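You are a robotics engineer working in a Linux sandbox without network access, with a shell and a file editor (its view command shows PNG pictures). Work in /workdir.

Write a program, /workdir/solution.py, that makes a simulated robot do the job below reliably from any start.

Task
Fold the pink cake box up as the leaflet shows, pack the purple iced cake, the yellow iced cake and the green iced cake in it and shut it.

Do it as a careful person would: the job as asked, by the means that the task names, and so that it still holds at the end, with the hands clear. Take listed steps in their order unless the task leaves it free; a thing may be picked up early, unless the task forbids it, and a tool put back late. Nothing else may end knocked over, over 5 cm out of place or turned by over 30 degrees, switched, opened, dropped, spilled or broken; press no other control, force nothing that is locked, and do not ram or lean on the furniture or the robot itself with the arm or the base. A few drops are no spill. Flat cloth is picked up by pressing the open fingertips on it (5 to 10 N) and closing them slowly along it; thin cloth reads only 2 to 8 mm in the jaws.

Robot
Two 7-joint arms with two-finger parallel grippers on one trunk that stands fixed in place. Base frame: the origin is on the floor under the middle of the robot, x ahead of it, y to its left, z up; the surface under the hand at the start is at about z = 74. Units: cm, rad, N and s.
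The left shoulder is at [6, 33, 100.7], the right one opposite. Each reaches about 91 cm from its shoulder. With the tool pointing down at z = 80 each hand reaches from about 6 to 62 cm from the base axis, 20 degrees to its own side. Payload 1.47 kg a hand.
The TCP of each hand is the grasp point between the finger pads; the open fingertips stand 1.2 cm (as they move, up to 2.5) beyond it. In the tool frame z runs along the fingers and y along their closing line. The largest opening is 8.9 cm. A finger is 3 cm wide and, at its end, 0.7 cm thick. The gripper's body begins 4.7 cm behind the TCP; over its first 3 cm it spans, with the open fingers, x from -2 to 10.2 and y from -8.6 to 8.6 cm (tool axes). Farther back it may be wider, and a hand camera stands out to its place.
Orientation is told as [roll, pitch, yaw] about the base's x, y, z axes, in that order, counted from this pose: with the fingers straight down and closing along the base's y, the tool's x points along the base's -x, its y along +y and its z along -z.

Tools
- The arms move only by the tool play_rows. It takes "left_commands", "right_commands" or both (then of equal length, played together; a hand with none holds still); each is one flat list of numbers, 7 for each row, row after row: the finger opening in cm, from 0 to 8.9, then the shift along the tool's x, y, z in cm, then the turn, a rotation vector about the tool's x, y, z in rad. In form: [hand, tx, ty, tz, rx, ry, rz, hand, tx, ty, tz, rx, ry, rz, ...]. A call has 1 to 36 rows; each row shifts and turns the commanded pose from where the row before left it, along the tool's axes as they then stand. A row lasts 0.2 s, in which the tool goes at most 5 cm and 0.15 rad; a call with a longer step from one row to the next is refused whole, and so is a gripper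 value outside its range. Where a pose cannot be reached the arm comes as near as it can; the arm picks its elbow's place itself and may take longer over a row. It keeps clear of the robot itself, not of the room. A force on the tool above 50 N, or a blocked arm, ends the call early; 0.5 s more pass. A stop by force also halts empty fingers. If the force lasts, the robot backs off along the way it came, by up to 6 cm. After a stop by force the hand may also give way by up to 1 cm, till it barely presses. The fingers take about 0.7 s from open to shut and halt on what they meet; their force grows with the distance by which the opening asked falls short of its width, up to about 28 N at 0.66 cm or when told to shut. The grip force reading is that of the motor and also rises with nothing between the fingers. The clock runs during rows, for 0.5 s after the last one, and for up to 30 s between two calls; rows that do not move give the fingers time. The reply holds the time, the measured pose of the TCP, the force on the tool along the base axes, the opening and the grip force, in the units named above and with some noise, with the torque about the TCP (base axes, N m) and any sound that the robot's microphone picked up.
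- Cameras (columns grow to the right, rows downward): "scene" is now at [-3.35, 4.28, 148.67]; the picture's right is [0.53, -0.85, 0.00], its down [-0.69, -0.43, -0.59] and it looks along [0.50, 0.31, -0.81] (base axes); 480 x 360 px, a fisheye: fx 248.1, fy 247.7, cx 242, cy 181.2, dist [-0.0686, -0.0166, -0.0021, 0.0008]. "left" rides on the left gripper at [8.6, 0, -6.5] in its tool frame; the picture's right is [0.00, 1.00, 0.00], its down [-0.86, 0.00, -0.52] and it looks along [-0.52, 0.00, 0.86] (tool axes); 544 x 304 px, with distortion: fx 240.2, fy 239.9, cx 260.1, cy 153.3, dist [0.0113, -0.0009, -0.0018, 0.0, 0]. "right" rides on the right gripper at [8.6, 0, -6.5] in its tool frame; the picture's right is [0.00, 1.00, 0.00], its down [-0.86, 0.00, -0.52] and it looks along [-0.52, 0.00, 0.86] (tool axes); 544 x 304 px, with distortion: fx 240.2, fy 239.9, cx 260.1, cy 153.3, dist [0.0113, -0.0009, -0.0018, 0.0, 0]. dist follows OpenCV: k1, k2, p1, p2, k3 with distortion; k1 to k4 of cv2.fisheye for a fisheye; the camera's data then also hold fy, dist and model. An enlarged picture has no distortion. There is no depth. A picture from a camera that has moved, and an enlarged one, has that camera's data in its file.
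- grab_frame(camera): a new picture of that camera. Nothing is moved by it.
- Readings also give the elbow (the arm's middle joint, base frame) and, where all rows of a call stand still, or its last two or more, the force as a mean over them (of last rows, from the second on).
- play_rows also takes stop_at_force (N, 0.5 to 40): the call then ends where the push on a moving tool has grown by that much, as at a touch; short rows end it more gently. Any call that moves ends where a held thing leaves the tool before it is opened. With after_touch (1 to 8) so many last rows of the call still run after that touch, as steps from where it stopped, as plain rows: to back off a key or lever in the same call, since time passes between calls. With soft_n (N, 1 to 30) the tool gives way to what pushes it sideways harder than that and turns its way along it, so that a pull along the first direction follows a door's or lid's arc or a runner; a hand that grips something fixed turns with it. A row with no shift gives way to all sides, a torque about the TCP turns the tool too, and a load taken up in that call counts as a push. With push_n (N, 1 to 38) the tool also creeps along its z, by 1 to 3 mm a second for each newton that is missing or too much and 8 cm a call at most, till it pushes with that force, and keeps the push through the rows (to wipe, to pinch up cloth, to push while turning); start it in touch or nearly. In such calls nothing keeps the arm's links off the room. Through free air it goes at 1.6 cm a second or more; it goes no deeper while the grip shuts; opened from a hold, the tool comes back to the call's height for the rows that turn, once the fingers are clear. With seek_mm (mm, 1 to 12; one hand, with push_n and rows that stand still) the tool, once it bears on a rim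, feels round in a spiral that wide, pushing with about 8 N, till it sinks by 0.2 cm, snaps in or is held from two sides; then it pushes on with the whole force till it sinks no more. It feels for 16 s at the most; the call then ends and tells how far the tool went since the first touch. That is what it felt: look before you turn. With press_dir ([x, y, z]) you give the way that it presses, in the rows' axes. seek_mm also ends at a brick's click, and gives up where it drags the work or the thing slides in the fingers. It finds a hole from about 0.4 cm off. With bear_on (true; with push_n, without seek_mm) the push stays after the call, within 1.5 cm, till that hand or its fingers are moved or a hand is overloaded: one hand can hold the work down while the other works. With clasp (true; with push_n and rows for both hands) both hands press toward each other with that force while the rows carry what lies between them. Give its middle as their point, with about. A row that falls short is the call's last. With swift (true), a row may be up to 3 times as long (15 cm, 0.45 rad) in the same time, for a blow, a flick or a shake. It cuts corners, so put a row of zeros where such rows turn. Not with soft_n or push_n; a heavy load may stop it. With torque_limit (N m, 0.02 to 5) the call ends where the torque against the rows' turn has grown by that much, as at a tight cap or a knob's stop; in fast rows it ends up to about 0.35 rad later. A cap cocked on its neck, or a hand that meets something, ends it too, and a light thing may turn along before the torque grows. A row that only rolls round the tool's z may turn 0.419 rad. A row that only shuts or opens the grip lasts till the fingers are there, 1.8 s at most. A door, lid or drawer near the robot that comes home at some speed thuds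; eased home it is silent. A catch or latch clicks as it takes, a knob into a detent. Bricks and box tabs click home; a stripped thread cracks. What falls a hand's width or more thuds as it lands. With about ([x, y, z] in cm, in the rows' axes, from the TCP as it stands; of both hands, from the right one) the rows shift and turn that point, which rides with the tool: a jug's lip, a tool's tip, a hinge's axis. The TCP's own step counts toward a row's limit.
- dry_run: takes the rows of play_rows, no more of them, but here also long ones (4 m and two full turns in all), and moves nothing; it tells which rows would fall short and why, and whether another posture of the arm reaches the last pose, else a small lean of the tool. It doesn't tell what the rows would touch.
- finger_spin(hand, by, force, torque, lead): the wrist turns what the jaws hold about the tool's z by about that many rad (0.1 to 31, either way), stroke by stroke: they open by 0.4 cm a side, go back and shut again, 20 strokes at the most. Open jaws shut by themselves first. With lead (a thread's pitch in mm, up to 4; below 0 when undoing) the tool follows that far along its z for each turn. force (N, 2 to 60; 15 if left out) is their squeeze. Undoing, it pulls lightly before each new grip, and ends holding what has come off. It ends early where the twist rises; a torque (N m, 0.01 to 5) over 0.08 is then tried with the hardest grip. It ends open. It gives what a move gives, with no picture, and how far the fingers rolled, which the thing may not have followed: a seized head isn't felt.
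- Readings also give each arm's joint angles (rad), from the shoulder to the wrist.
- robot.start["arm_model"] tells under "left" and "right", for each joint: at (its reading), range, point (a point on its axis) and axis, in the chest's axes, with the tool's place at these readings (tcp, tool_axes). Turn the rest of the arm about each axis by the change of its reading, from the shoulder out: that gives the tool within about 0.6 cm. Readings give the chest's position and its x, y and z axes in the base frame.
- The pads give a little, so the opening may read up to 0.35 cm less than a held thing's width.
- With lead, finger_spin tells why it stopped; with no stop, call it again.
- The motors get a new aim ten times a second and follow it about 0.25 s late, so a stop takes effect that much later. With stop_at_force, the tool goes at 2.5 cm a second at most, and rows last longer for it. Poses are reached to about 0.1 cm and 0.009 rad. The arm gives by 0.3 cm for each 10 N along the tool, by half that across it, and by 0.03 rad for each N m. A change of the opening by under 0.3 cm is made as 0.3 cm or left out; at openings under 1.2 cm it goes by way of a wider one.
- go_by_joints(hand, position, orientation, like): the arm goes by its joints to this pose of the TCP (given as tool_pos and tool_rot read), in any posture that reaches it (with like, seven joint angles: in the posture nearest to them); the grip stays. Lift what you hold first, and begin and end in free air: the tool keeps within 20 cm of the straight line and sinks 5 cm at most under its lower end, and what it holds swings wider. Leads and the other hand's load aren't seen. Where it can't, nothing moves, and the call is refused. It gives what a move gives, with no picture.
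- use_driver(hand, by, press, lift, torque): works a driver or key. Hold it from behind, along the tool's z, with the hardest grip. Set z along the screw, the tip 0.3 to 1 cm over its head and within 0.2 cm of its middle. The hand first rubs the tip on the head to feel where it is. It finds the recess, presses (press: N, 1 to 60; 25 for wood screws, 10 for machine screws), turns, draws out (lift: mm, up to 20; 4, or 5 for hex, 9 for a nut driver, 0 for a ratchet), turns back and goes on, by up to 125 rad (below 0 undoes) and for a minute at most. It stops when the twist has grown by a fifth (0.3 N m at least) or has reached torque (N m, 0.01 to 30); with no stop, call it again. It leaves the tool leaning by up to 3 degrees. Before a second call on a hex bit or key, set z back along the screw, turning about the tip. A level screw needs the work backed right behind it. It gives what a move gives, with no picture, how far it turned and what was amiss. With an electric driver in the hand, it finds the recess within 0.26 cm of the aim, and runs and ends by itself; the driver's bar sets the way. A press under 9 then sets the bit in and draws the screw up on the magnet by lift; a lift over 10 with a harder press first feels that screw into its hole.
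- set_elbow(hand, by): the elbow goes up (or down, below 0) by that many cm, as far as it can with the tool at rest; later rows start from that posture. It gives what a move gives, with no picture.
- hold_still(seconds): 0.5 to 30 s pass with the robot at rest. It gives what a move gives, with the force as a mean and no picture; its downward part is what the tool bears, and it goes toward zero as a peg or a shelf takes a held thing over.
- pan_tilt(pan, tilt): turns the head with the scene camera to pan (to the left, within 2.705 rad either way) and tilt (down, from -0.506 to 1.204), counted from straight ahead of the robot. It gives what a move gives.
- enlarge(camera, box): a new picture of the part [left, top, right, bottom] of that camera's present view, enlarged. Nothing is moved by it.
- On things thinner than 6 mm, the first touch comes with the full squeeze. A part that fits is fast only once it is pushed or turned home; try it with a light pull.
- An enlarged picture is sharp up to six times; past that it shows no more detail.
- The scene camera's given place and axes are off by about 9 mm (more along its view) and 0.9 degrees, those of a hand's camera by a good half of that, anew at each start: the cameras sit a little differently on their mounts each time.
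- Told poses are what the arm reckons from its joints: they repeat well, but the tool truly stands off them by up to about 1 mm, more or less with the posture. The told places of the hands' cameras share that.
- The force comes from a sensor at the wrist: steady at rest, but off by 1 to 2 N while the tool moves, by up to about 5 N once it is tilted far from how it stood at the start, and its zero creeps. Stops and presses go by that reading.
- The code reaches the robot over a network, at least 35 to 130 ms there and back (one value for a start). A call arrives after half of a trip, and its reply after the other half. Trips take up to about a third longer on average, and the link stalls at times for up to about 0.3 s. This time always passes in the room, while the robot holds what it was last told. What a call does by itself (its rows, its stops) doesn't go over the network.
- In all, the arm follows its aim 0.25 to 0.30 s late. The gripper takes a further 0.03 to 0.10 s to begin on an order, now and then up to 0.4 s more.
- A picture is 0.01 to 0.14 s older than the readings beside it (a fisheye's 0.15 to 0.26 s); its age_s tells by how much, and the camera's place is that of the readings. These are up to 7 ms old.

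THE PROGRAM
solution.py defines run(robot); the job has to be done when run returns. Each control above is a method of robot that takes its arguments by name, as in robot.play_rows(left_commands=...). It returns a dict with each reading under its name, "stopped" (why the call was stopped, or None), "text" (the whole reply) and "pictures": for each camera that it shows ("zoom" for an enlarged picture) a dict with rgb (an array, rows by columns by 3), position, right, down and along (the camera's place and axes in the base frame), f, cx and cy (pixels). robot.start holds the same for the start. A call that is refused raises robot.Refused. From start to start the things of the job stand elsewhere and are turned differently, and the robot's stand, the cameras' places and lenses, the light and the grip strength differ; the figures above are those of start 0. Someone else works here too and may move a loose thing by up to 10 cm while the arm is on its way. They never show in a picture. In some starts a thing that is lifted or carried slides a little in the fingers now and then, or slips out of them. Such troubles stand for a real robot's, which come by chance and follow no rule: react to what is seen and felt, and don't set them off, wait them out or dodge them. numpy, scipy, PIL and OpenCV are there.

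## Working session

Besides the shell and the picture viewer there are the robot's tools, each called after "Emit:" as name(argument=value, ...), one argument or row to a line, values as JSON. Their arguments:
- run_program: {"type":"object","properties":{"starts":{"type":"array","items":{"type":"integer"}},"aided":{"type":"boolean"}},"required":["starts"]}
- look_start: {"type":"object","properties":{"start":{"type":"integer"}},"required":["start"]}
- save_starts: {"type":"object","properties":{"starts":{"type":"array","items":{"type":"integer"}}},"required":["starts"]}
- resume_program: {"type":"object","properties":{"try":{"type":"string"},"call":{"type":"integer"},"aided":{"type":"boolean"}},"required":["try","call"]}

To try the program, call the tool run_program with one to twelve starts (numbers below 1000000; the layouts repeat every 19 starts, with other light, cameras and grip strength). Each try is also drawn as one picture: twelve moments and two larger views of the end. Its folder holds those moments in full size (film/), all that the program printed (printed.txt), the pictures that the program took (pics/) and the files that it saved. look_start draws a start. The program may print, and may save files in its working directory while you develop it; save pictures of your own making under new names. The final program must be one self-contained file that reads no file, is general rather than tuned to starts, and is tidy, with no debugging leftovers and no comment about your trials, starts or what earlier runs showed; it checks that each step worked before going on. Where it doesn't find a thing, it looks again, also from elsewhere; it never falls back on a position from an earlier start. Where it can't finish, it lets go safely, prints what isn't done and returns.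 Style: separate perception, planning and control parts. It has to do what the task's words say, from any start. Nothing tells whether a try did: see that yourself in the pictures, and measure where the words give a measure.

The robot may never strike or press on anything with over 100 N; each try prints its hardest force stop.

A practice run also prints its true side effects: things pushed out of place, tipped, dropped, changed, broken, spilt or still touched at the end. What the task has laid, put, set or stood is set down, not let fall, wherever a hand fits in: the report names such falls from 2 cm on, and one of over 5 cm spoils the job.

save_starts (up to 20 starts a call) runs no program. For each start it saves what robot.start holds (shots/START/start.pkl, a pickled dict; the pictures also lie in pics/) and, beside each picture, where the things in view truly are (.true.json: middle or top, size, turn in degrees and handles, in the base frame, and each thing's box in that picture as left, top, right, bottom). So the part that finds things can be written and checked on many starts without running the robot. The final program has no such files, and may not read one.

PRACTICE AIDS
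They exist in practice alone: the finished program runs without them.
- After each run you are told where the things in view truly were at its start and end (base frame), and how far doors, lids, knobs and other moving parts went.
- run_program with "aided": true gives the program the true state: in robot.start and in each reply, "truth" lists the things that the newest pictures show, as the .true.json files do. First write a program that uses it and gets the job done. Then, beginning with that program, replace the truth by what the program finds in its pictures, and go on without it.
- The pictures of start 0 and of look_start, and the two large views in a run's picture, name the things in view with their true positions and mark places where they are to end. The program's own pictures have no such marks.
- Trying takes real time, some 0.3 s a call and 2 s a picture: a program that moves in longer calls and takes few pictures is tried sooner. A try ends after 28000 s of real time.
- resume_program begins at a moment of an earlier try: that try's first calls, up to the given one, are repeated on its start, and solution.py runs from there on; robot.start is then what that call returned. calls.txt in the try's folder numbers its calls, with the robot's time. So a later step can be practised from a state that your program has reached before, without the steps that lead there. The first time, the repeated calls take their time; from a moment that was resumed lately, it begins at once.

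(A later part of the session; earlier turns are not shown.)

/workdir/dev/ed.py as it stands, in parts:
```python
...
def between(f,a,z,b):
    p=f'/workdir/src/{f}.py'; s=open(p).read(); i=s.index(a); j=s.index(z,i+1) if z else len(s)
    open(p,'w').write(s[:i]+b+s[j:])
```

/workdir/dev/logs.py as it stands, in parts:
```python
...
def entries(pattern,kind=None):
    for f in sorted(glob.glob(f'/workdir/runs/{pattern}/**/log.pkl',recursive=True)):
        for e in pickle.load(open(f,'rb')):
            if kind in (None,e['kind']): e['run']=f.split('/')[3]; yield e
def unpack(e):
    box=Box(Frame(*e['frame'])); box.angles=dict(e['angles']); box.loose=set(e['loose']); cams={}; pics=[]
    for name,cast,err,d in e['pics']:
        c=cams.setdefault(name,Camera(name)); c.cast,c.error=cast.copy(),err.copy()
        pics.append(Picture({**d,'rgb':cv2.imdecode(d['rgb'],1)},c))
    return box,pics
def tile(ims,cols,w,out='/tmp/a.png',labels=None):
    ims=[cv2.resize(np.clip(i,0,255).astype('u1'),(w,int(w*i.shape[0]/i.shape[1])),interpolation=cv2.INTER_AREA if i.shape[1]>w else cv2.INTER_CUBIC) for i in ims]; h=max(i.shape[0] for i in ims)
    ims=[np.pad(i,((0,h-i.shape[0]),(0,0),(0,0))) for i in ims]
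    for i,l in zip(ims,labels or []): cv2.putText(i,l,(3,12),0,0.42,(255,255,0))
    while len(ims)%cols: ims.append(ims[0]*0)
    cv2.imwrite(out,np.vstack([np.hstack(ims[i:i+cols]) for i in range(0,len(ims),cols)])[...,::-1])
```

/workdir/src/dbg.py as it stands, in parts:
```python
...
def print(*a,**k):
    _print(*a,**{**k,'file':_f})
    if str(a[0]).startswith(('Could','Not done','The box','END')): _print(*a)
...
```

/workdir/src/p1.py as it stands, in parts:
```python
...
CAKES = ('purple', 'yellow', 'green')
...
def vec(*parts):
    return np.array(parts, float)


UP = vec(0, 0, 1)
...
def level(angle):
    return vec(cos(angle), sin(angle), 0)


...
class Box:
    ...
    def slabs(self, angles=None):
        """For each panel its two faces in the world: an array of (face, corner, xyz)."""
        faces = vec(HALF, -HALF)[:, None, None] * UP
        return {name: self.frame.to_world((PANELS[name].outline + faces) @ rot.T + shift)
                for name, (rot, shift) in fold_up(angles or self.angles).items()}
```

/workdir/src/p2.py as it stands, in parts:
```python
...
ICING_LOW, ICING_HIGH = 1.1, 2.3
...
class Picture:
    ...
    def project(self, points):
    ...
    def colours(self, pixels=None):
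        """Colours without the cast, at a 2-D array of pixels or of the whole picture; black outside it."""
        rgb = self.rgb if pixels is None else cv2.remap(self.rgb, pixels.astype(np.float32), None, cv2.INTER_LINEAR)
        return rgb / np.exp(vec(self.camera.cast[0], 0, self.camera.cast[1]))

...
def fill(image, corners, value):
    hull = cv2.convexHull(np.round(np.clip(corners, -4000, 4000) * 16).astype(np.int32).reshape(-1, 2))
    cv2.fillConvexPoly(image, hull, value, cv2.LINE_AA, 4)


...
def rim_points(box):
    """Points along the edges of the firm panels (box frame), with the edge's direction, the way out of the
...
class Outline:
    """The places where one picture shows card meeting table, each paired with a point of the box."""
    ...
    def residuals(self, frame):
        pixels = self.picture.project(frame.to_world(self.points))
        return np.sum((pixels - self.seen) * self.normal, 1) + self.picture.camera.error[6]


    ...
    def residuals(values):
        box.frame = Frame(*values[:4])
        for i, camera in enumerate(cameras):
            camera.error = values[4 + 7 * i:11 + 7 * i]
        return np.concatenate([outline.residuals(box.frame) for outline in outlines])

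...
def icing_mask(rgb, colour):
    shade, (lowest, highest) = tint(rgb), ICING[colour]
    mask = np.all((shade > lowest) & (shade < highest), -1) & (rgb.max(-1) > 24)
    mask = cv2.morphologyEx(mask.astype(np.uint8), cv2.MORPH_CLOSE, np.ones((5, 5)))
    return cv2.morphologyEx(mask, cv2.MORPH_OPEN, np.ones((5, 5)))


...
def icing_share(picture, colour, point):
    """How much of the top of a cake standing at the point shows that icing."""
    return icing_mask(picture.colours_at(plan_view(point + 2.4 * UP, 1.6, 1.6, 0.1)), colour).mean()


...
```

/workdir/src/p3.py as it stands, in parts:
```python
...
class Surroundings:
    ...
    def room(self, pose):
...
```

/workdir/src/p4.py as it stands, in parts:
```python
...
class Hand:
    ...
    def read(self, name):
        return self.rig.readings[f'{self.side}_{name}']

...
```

```bash
cd /workdir && sed -n '/^STEP 1 /,/^STEP 2 /p' runs/057_start2/dbg.txt | head -12; awk '{n=substr($1,2)+0} n>=55 && n<=100' runs/057_start2/trace.txt | cut -c1-200 | tail -22; echo; sed -n '/^STEP 1 /,/^STEP 2 /p' runs/057_start6/dbg.txt | grep -v share | cut -c1-120
```

```text
STEP 1 [38 56s] slide the blank into place real 121 cpu 21
    fit [45 75s] lrs 0.94/316 at [42.49 16.61 73.97] -82.5 err [-0.01 -0.09] -0.5
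    cake [50 80s] green 1 [40.22 -4.21] 40 0.11 err [-0.18 -0.11] -1 0
Could not slide the blank into place: the right hand came down on something
    fit [61 91s] lrs 0.93/315 at [42.49 16.61 73.97] -82.5 err [-0.01 -0.09] -0.5
    cake [65 96s] green 1 [38.38 -9.71] 35 0.12 err [-0.22 -0.11] -1 0
    share [69 100s] green 0.97 [0.22 0.11 1.23] 36.0 0 [0.0, 0.0]
    share [73 104s] green 1.0 [ 0.02 -0.09  1.53] 36.0 0 [0.1, 1.1]
    share [76 107s] green 1.0 [ 0.01 -0.02  1.53] 36.0 0 [0.0, 1.4]
    share [80 111s] green 0.99 [ 0.01 -0.02  1.23] 37.0 0 [0.1, 0.0]
    fit [87 116s] lrs 0.94/313 at [42.49 16.61 73.97] -82.5 err [-0.01 -0.09] -0.5
    fit [97 126s] lrs 0.91/244 at [42.49 16.63 73.97] -82.5 err [-0.01 -0.07] -0.5
[55 87s] l 1 [-21.34   5.36  18.  ] d [-0.04  0.08 -0.  ] g 8.88 0.1 F [ 0.2  -0.03  0.  ] |  | [-0.11 -0.21 -0.03  2.37 -0.    0.98 -0.14] [4.91, 33.01, 130.38]
[66 97s] r 3 [25.57 -7.54  3.63] d [ 0.   -0.03  0.03] g 8.01 0.0 F [-0.07  0.21  0.  ] |  | [ 0.46  0.1   0.16  2.51 -0.04  0.53  1.61] [12.8, -28.69, 129.29]
[67 99s] r 7 [25.53 -7.5   0.6 ] d [-0.03  0.02 -0.  ] g 8.01 0.1 F [-0.09  0.11  0.1 ] |  | [ 0.47  0.19  0.15  2.51 -0.07  0.44  1.64] [15.21, -27.5, 128.5]
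[70 102s] r 5 [25.56 -7.55  0.62] d [-0.01 -0.03  0.02] g 5.49 1.0 F [-0.09  0.11 -0.5 ] |  | [ 0.47  0.17  0.15  2.52 -0.06  0.46  1.63] [14.62, -27.81, 128.7]
[71 103s] r 3 [25.59 -7.54  3.68] d [ 0.03 -0.03  0.08] g 5.49 1.4 F [ 0.03  0.2  -0.3 ] |  | [ 0.46  0.08  0.16  2.5  -0.02  0.56  1.6 ] [12.4, -28.92, 129.5]
[74 106s] r 4 [35.34 -9.21  3.6 ] d [ 0.04 -0.02  0.  ] g 5.49 1.2 F [-0.2   0.03 -0.3 ] |  | [ 0.34 -0.07  0.06  2.68  0.01  0.53  1.35] [9.0, -31.61, 130.3]
[77 108s] r 3 [35.28 -9.21  0.64] d [-0.02 -0.01 -0.01] g 5.49 1.0 F [-0.16  0.32 -0.3 ] |  | [ 0.34  0.04  0.06  2.69 -0.01  0.42  1.36] [11.81, -30.6, 129.8]
[78 110s] r 6 [35.29 -9.17  9.01] d [-0.01  0.02  0.01] g 6.97 0.0 F [ 0.01  0.1  -0.4 ] |  | [ 0.34 -0.21  0.06  2.64  0.02  0.71  1.34] [4.89, -33.11, 130.39]
[81 112s] l 1 [-21.33   5.36  18.  ] d [-0.04  0.07 -0.  ] g 8.88 0.1 F [-0.03 -0.2  -0.1 ] |  | [-0.11 -0.21 -0.03  2.37 -0.    0.98 -0.14] [4.91, 33.01, 130.38]
[89 119s] l 4 [-21.34   5.31  18.  ] d [-0.04  0.03  0.  ] g 0.0 22.9 F [-0.01 -0.1   0.  ] |  | [-0.11 -0.23 -0.03  2.35 -0.    1.02 -0.14] [4.39, 32.98, 130.4]
[91 121s] r 3 [32.3  -1.83 18.02] d [-0.02 -0.04  0.02] g 0.0 21.6 F [-0.28  0.14 -0.2 ] |  | [ 0.41 -0.12  0.    2.24  0.    1.02  0.42] [7.48, -32.29, 130.4]
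[98 130s] l 19 [-10.87   8.65   1.53] d [ 0.01 -0.05  0.03] g 0.0 23.0 F [ 0.06 -0.31  0.  ] |  | [ 0.1   0.24  0.    2.36  0.    0.55 -0.24] [17.89, 31.8, 128.0]
[99 133s] l 10 [-10.86   8.7    0.32] d [ 0.02 -0.    0.62] g 0.0 22.3 F [ 0.27 -0.24  0.2 ] |  | [ 0.1   0.27  0.    2.36  0.    0.51 -0.24] [18.81, 31.7, 127.5]
[100 137s] r 19 [11.01 -9.02  1.56] d [ 0.09 -0.03  0.06] g 0.0 21.6 F [0.03 0.2  0.1 ] |  | [ 0.86  0.33  0.06  2.22 -0.03  0.6   1.28] [15.2, -21.91, 126.71]

STEP 1 [38 61s] slide the blank into place real 118 cpu 22
    fit [45 79s] lrs 0.96/325 at [56.52  9.69 73.95] -158.6 err [ 0.02 -0.01] 0.4
    cake [50 84s] yellow 1 [68.24 29.69] -69 0.14 err [-0.06 -0.01] -1 0
    cake [69 105s] green 1 [42.45 -6.37] 11 0.08 err [0.05 0.23] 0 0
    fit [91 127s] lrs 0.96/327 at [56.52  9.68 73.95] -158.6 err [ 0.02 -0.02] 0.4
    fit [101 137s] lrs 0.98/392 at [56.53  9.73 73.95] -158.6 err [0.03 0.03] 0.4
    fit [114 163s] lrs 0.10/38 at [45.57  9.53 73.95] -112.5 err [-3.73 -0.57] 17.5
    fit [114 163s] lrs 0.13/52 at [46.54  9.87 73.95] -115.8 err [-2.76 -0.23] 14.2
    fit [114 163s] lrs 0.12/47 at [47.18  9.91 73.95] -115.6 err [-2.12 -0.19] 14.4
    fit [116 163s] lrs 0.94/371 at [49.33 10.02 73.95] -130.0 err [ 0.03 -0.08] 0.0
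    fit [116 163s] lrs 0.94/371 at [49.33 10.02 73.95] -130.0 err [ 0.03 -0.08] 0.0
    fit [124 174s] lrs 0.92/372 at [49.32 10.1  73.95] -130.0 err [0.02 0.  ] 0.0
    fit [137 202s] lrs 0.08/23 at [41.05  5.65 73.95] -71.6 err [-5.05 -1.75] 23.4
    fit [137 202s] lrs 0.09/28 at [40.45  5.6  73.95] -74.8 err [-5.65 -1.8 ] 20.2
    fit [137 202s] lrs 0.09/25 at [40.35  5.6  73.95] -75.2 err [-5.75 -1.8 ] 19.8
    fit [139 202s] lrs 0.99/344 at [46.13  7.46 73.95] -94.7 err [0.03 0.06] 0.3
    fit [139 202s] lrs 0.99/344 at [46.13  7.46 73.95] -94.7 err [0.03 0.06] 0.3
    fit [147 214s] lrs 0.88/314 at [46.13  7.49 73.95] -94.7 err [0.03 0.09] 0.3
    fit [160 242s] lrs 0.28/92 at [44.3   5.57 73.95] -60.4 err [-0.8  -0.03] 6.6
    fit [160 242s] lrs 0.96/333 at [45.11  5.64 73.95] -67.4 err [0.01 0.04] -0.4
    fit [160 242s] lrs 0.96/332 at [45.11  5.64 73.95] -67.4 err [0.01 0.04] -0.4
    fit [168 250s] lrs 0.89/314 at [45.11  5.68 73.95] -67.3 err [0.01 0.08] -0.3
    fit [181 276s] lrs 0.97/344 at [44.68  3.39 73.95] -39.3 err [-0.02 -0.01] -0.3
    fit [181 276s] lrs 0.97/344 at [44.67  3.39 73.95] -39.3 err [-0.03 -0.01] -0.3
    fit [189 284s] lrs 0.92/335 at [44.68  3.42 73.95] -39.2 err [-0.02  0.02] -0.2
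    fit [202 310s] lrs 0.95/370 at [47.6   2.63 73.95] -13.9 err [-0.    0.03] 0.1
    fit [202 310s] lrs 0.99/397 at [47.62  2.64 73.95] -14.1 err [0.02 0.04] -0.1
    fit [210 317s] lrs 0.93/389 at [47.58  2.61 73.95] -14.1 err [-0.02  0.01] -0.1
    fit [223 341s] lrs 0.99/397 at [47.65  2.16 73.95] -6.0 err [-0.05  0.06] 0.0
    fit [223 341s] lrs 0.99/397 at [47.65  2.16 73.95] -6.0 err [-0.05  0.06] 0.0
    fit [231 347s] lrs 0.93/404 at [47.63  2.17 73.95] -6.0 err [-0.07  0.07] 0.0
Could not slide the blank into place: the blank does not get there
    fit [248 375s] lrs 0.99/396 at [47.39  2.21 73.95] -2.4 err [-0.01  0.01] -0.4
    fit [248 375s] lrs 0.99/396 at [47.39  2.21 73.95] -2.4 err [-0.01  0.01] -0.4
    fit [266 404s] llrrs 0.96/1016 at [47.38  2.29 73.95] -2.8 err [-0.02  0.09] -0.8
       l [ 0.64 -0.07 -0.13] [ 0.01  0.83  0.68 -0.18] [ 0.01 -0.07] r [-0.3  -0.27  0.8 ] [-0.08 -0.04 -0.67 -0.02] [ 0
   = 
STEP 2 [266 404s] fold the near side real 679 cpu 46
```

```bash
cd /workdir && awk '{n=substr($1,2)+0} n>=46 && n<=55' runs/057_start2/trace.txt | cut -c1-130; cat > /tmp/s2.py <<'E'
exec(open('/workdir/dev/logs.py').read())
ims=[];lab=[]
for e in entries('057_start[29]','fit'):
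    if e['n'] in (262,268) and len(ims)<4:
        box,ps=unpack(e); rim=rim_points(box)
        for p in ps:
            o=Outline(p,box,rim,0.5); im=p.rgb.copy(); print(e['run'],p.camera.name,len(o.points),o.misses,(np.abs(o.residuals(box.frame))<2.5).sum())
            for q,r in zip(o.seen,o.residuals(box.frame)): cv2.circle(im,tuple(int(v) for v in q),2,(0,255,0) if abs(r)<2.5 else (255,0,0),-1)
            for s in box.slabs().values(): cv2.polylines(im,[p.project(s[0]).astype('i4')],True,(255,255,0))
            ims.append(im); lab.append(e['run'])
tile(ims,2,544,labels=lab)
E
python3 /tmp/s2.py
```

```text
[47 77s] r 1 [32.23 -1.72 18.  ] d [-0.02 -0.   -0.  ] g 8.01 0.1 F [ 0.01  0.1  -0.2 ] |  | [ 0.47 -0.11 -0.05  2.25 -0.    0.99 
[51 82s] r 3 [20.36 -4.97  3.6 ] d [ 0.01 -0.   -0.  ] g 8.01 0.0 F [0.03 0.2  0.2 ] |  | [ 0.71  0.23 -0.01  2.33 -0.    0.59  1.
[52 83s] r 7 [20.32 -4.98  2.45] d [-0.03 -0.01  1.85] g 8.01 0.1 F [0.  0.  0.5] |  | [ 0.71  0.26 -0.01  2.33 -0.    0.56  1.57]
[53 85s] r 7 [20.37 -5.01  6.5 ] d [ 0.05 -0.04  0.05] g 8.01 0.1 F [0.  0.  0.1] |  | [ 0.71  0.16 -0.01  2.32 -0.    0.67  1.57]
[54 86s] r 3 [20.35 -5.   16.46] d [-0.01  0.02 -0.04] g 8.01 0.0 F [ 0.27 -0.24 -0.3 ] |  | [ 0.7  -0.02  0.    2.21 -0.    0.95 
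[55 87s] l 1 [-21.34   5.36  18.  ] d [-0.04  0.08 -0.  ] g 8.88 0.1 F [ 0.2  -0.03  0.  ] |  | [-0.11 -0.21 -0.03  2.37 -0.    0.
057_start2 left 57 35 38
057_start2 scene 70 0 58
057_start9 left 58 31 37
057_start9 scene 73 0 63
```

View /tmp/a.png

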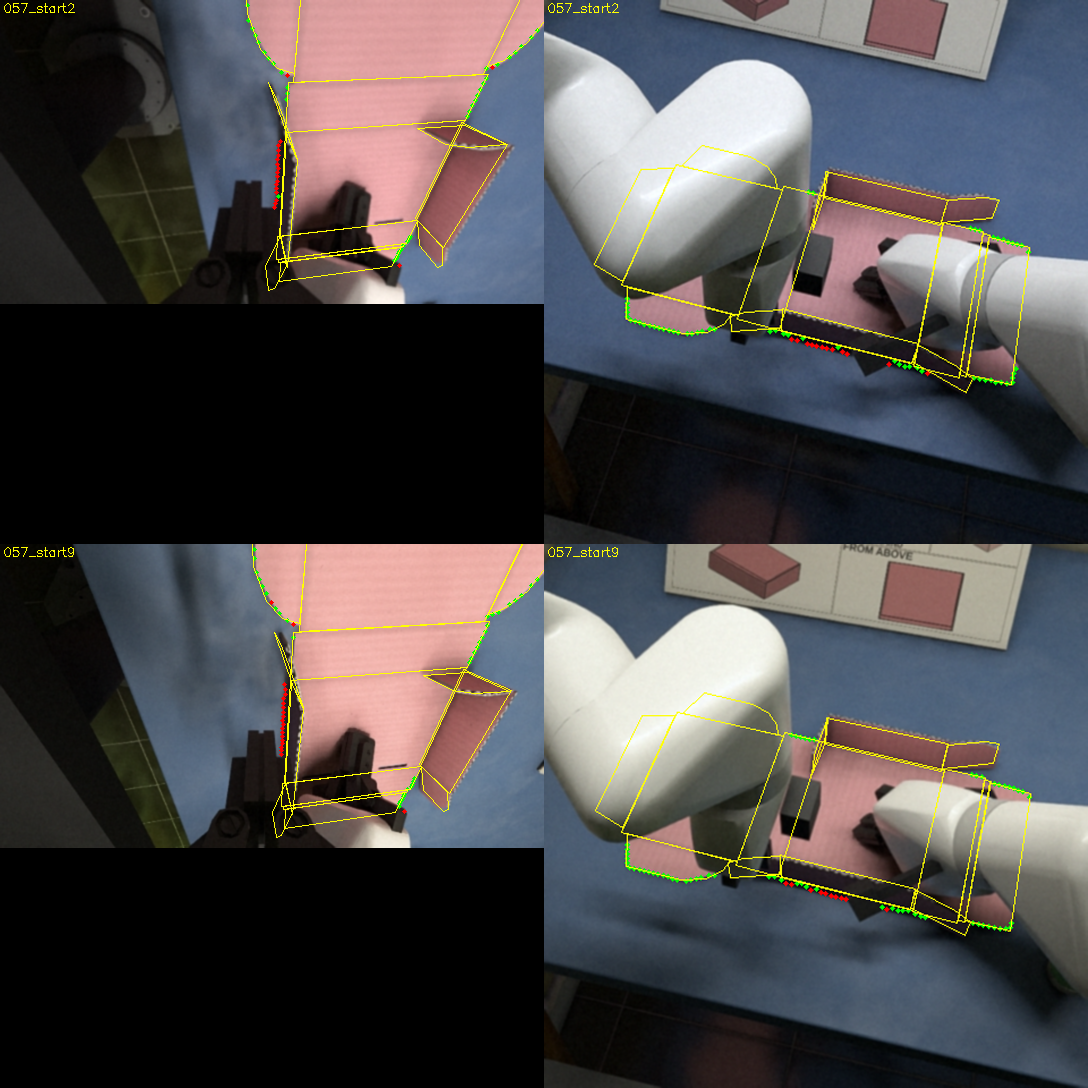

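View /workdir/runs/057_start0/film.png

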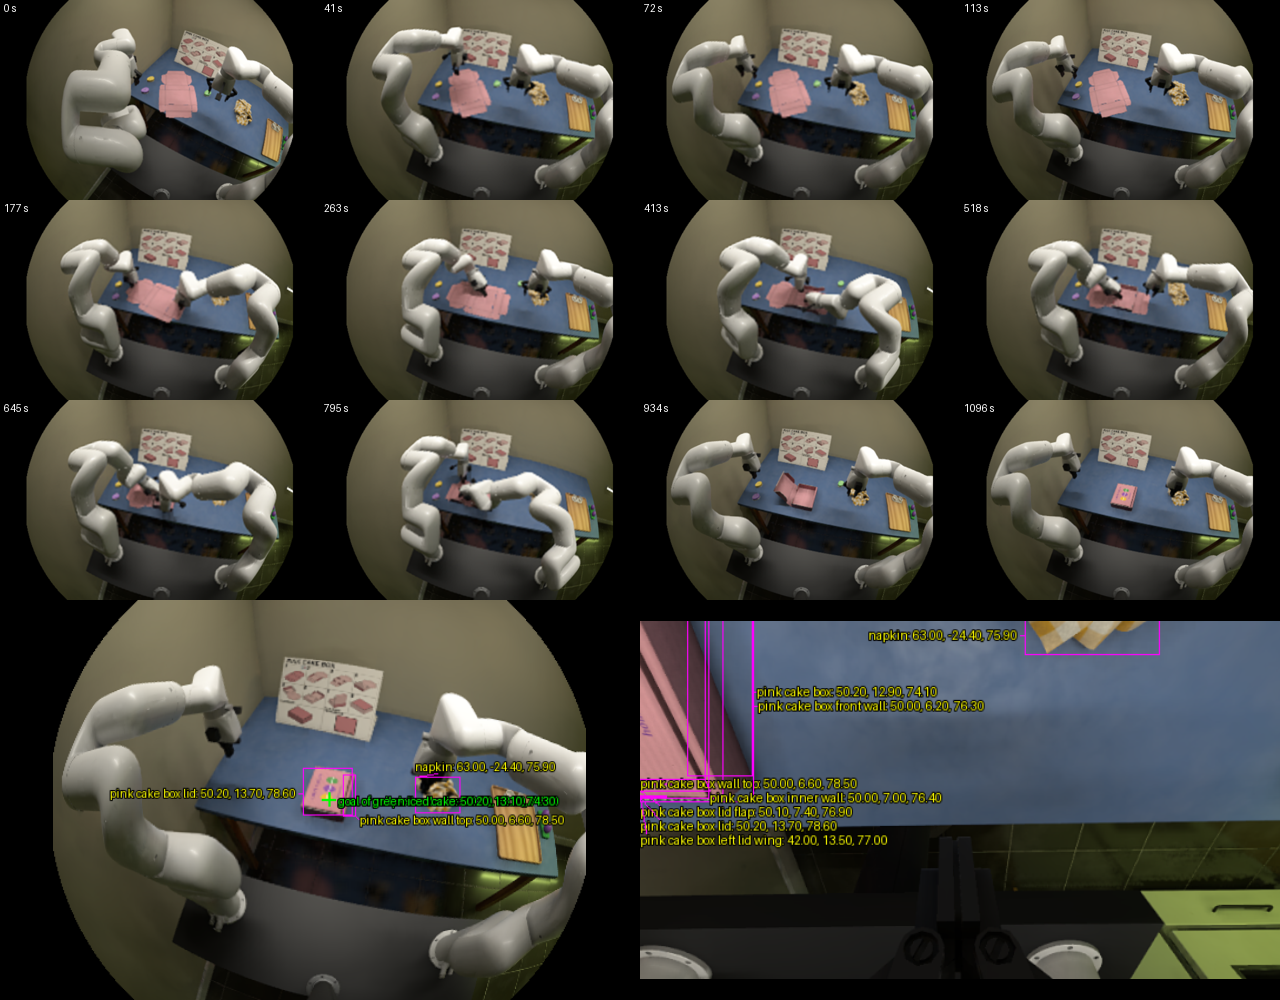

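```bash
cd /workdir; ls pics | head -30; cat dev/ed.py
```

```text
import sys
def sub(f,a,b,n=1):
    p=f'/workdir/src/{f}.py'; s=open(p).read()
    assert s.count(a)>=1,('NOT FOUND',f,a[:70])
    assert n==0 or s.count(a)==n,('COUNT',s.count(a),f,a[:70])
    open(p,'w').write(s.replace(a,b))
def between(f,a,z,b):
    p=f'/workdir/src/{f}.py'; s=open(p).read(); i=s.index(a); j=s.index(z,i+1) if z else len(s)
    open(p,'w').write(s[:i]+b+s[j:])
```

```bash
cd /workdir && cat > /tmp/e1.py <<'E'
exec(open('/workdir/dev/ed.py').read())
between('p2','def icing_share','# ---------------------------------------------------------------------------------------- the table','''def icing_share(picture, colour, foot):
    """How much of the icing of a cake standing at that point shows its colour. The side counts as well as the
    top, which is glossy and may mirror the room."""
    rim = [foot + 1.9 * level(bearing) + z * UP for bearing in range(0, 360, 30) for z in (1.5, ICING_HIGH)]
    outline = np.zeros(picture.rgb.shape[:2], np.uint8)
    fill(outline, picture.project(vec(*rim)), 255)
    return np.sum(icing_mask(picture.colours(), colour) * outline) / max(1, np.sum(outline))


''')
E
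python3 /tmp/e1.py; cat > /tmp/s1.py <<'E'
exec(open('/workdir/dev/logs.py').read())
import collections; R=collections.defaultdict(list)
for e in entries('057*','share'):
    box,(p,)=unpack(e); s=icing_share(p,e['colour'],e['point']); R[e['colour'],e['run']].append(s)
for c in CAKES: print(c,[(k[1][9:],round(min(v),2)) for k,v in R.items() if k[0]==c])
E
python3 /tmp/s1.py
```

```text
purple [('0', np.float64(0.71)), ('1', np.float64(0.78)), ('15', np.float64(0.43)), ('16', np.float64(0.76)), ('2', np.float64(0.74)), ('3', np.float64(0.78)), ('4', np.float64(0.84)), ('5', np.float64(0.58)), ('6', np.float64(0.67)), ('9', np.float64(0.77))]
yellow [('0', np.float64(0.85)), ('1', np.float64(0.89)), ('16', np.float64(0.0)), ('2', np.float64(0.92)), ('3', np.float64(0.96)), ('4', np.float64(0.88)), ('6', np.float64(0.9)), ('9', np.float64(0.88))]
green [('0', np.float64(0.0)), ('1', np.float64(0.94)), ('15', np.float64(0.87)), ('16', np.float64(0.87)), ('2', np.float64(0.93)), ('3', np.float64(0.88)), ('4', np.float64(0.94)), ('5', np.float64(0.9)), ('6', np.float64(0.94)), ('9', np.float64(0.89))]
```

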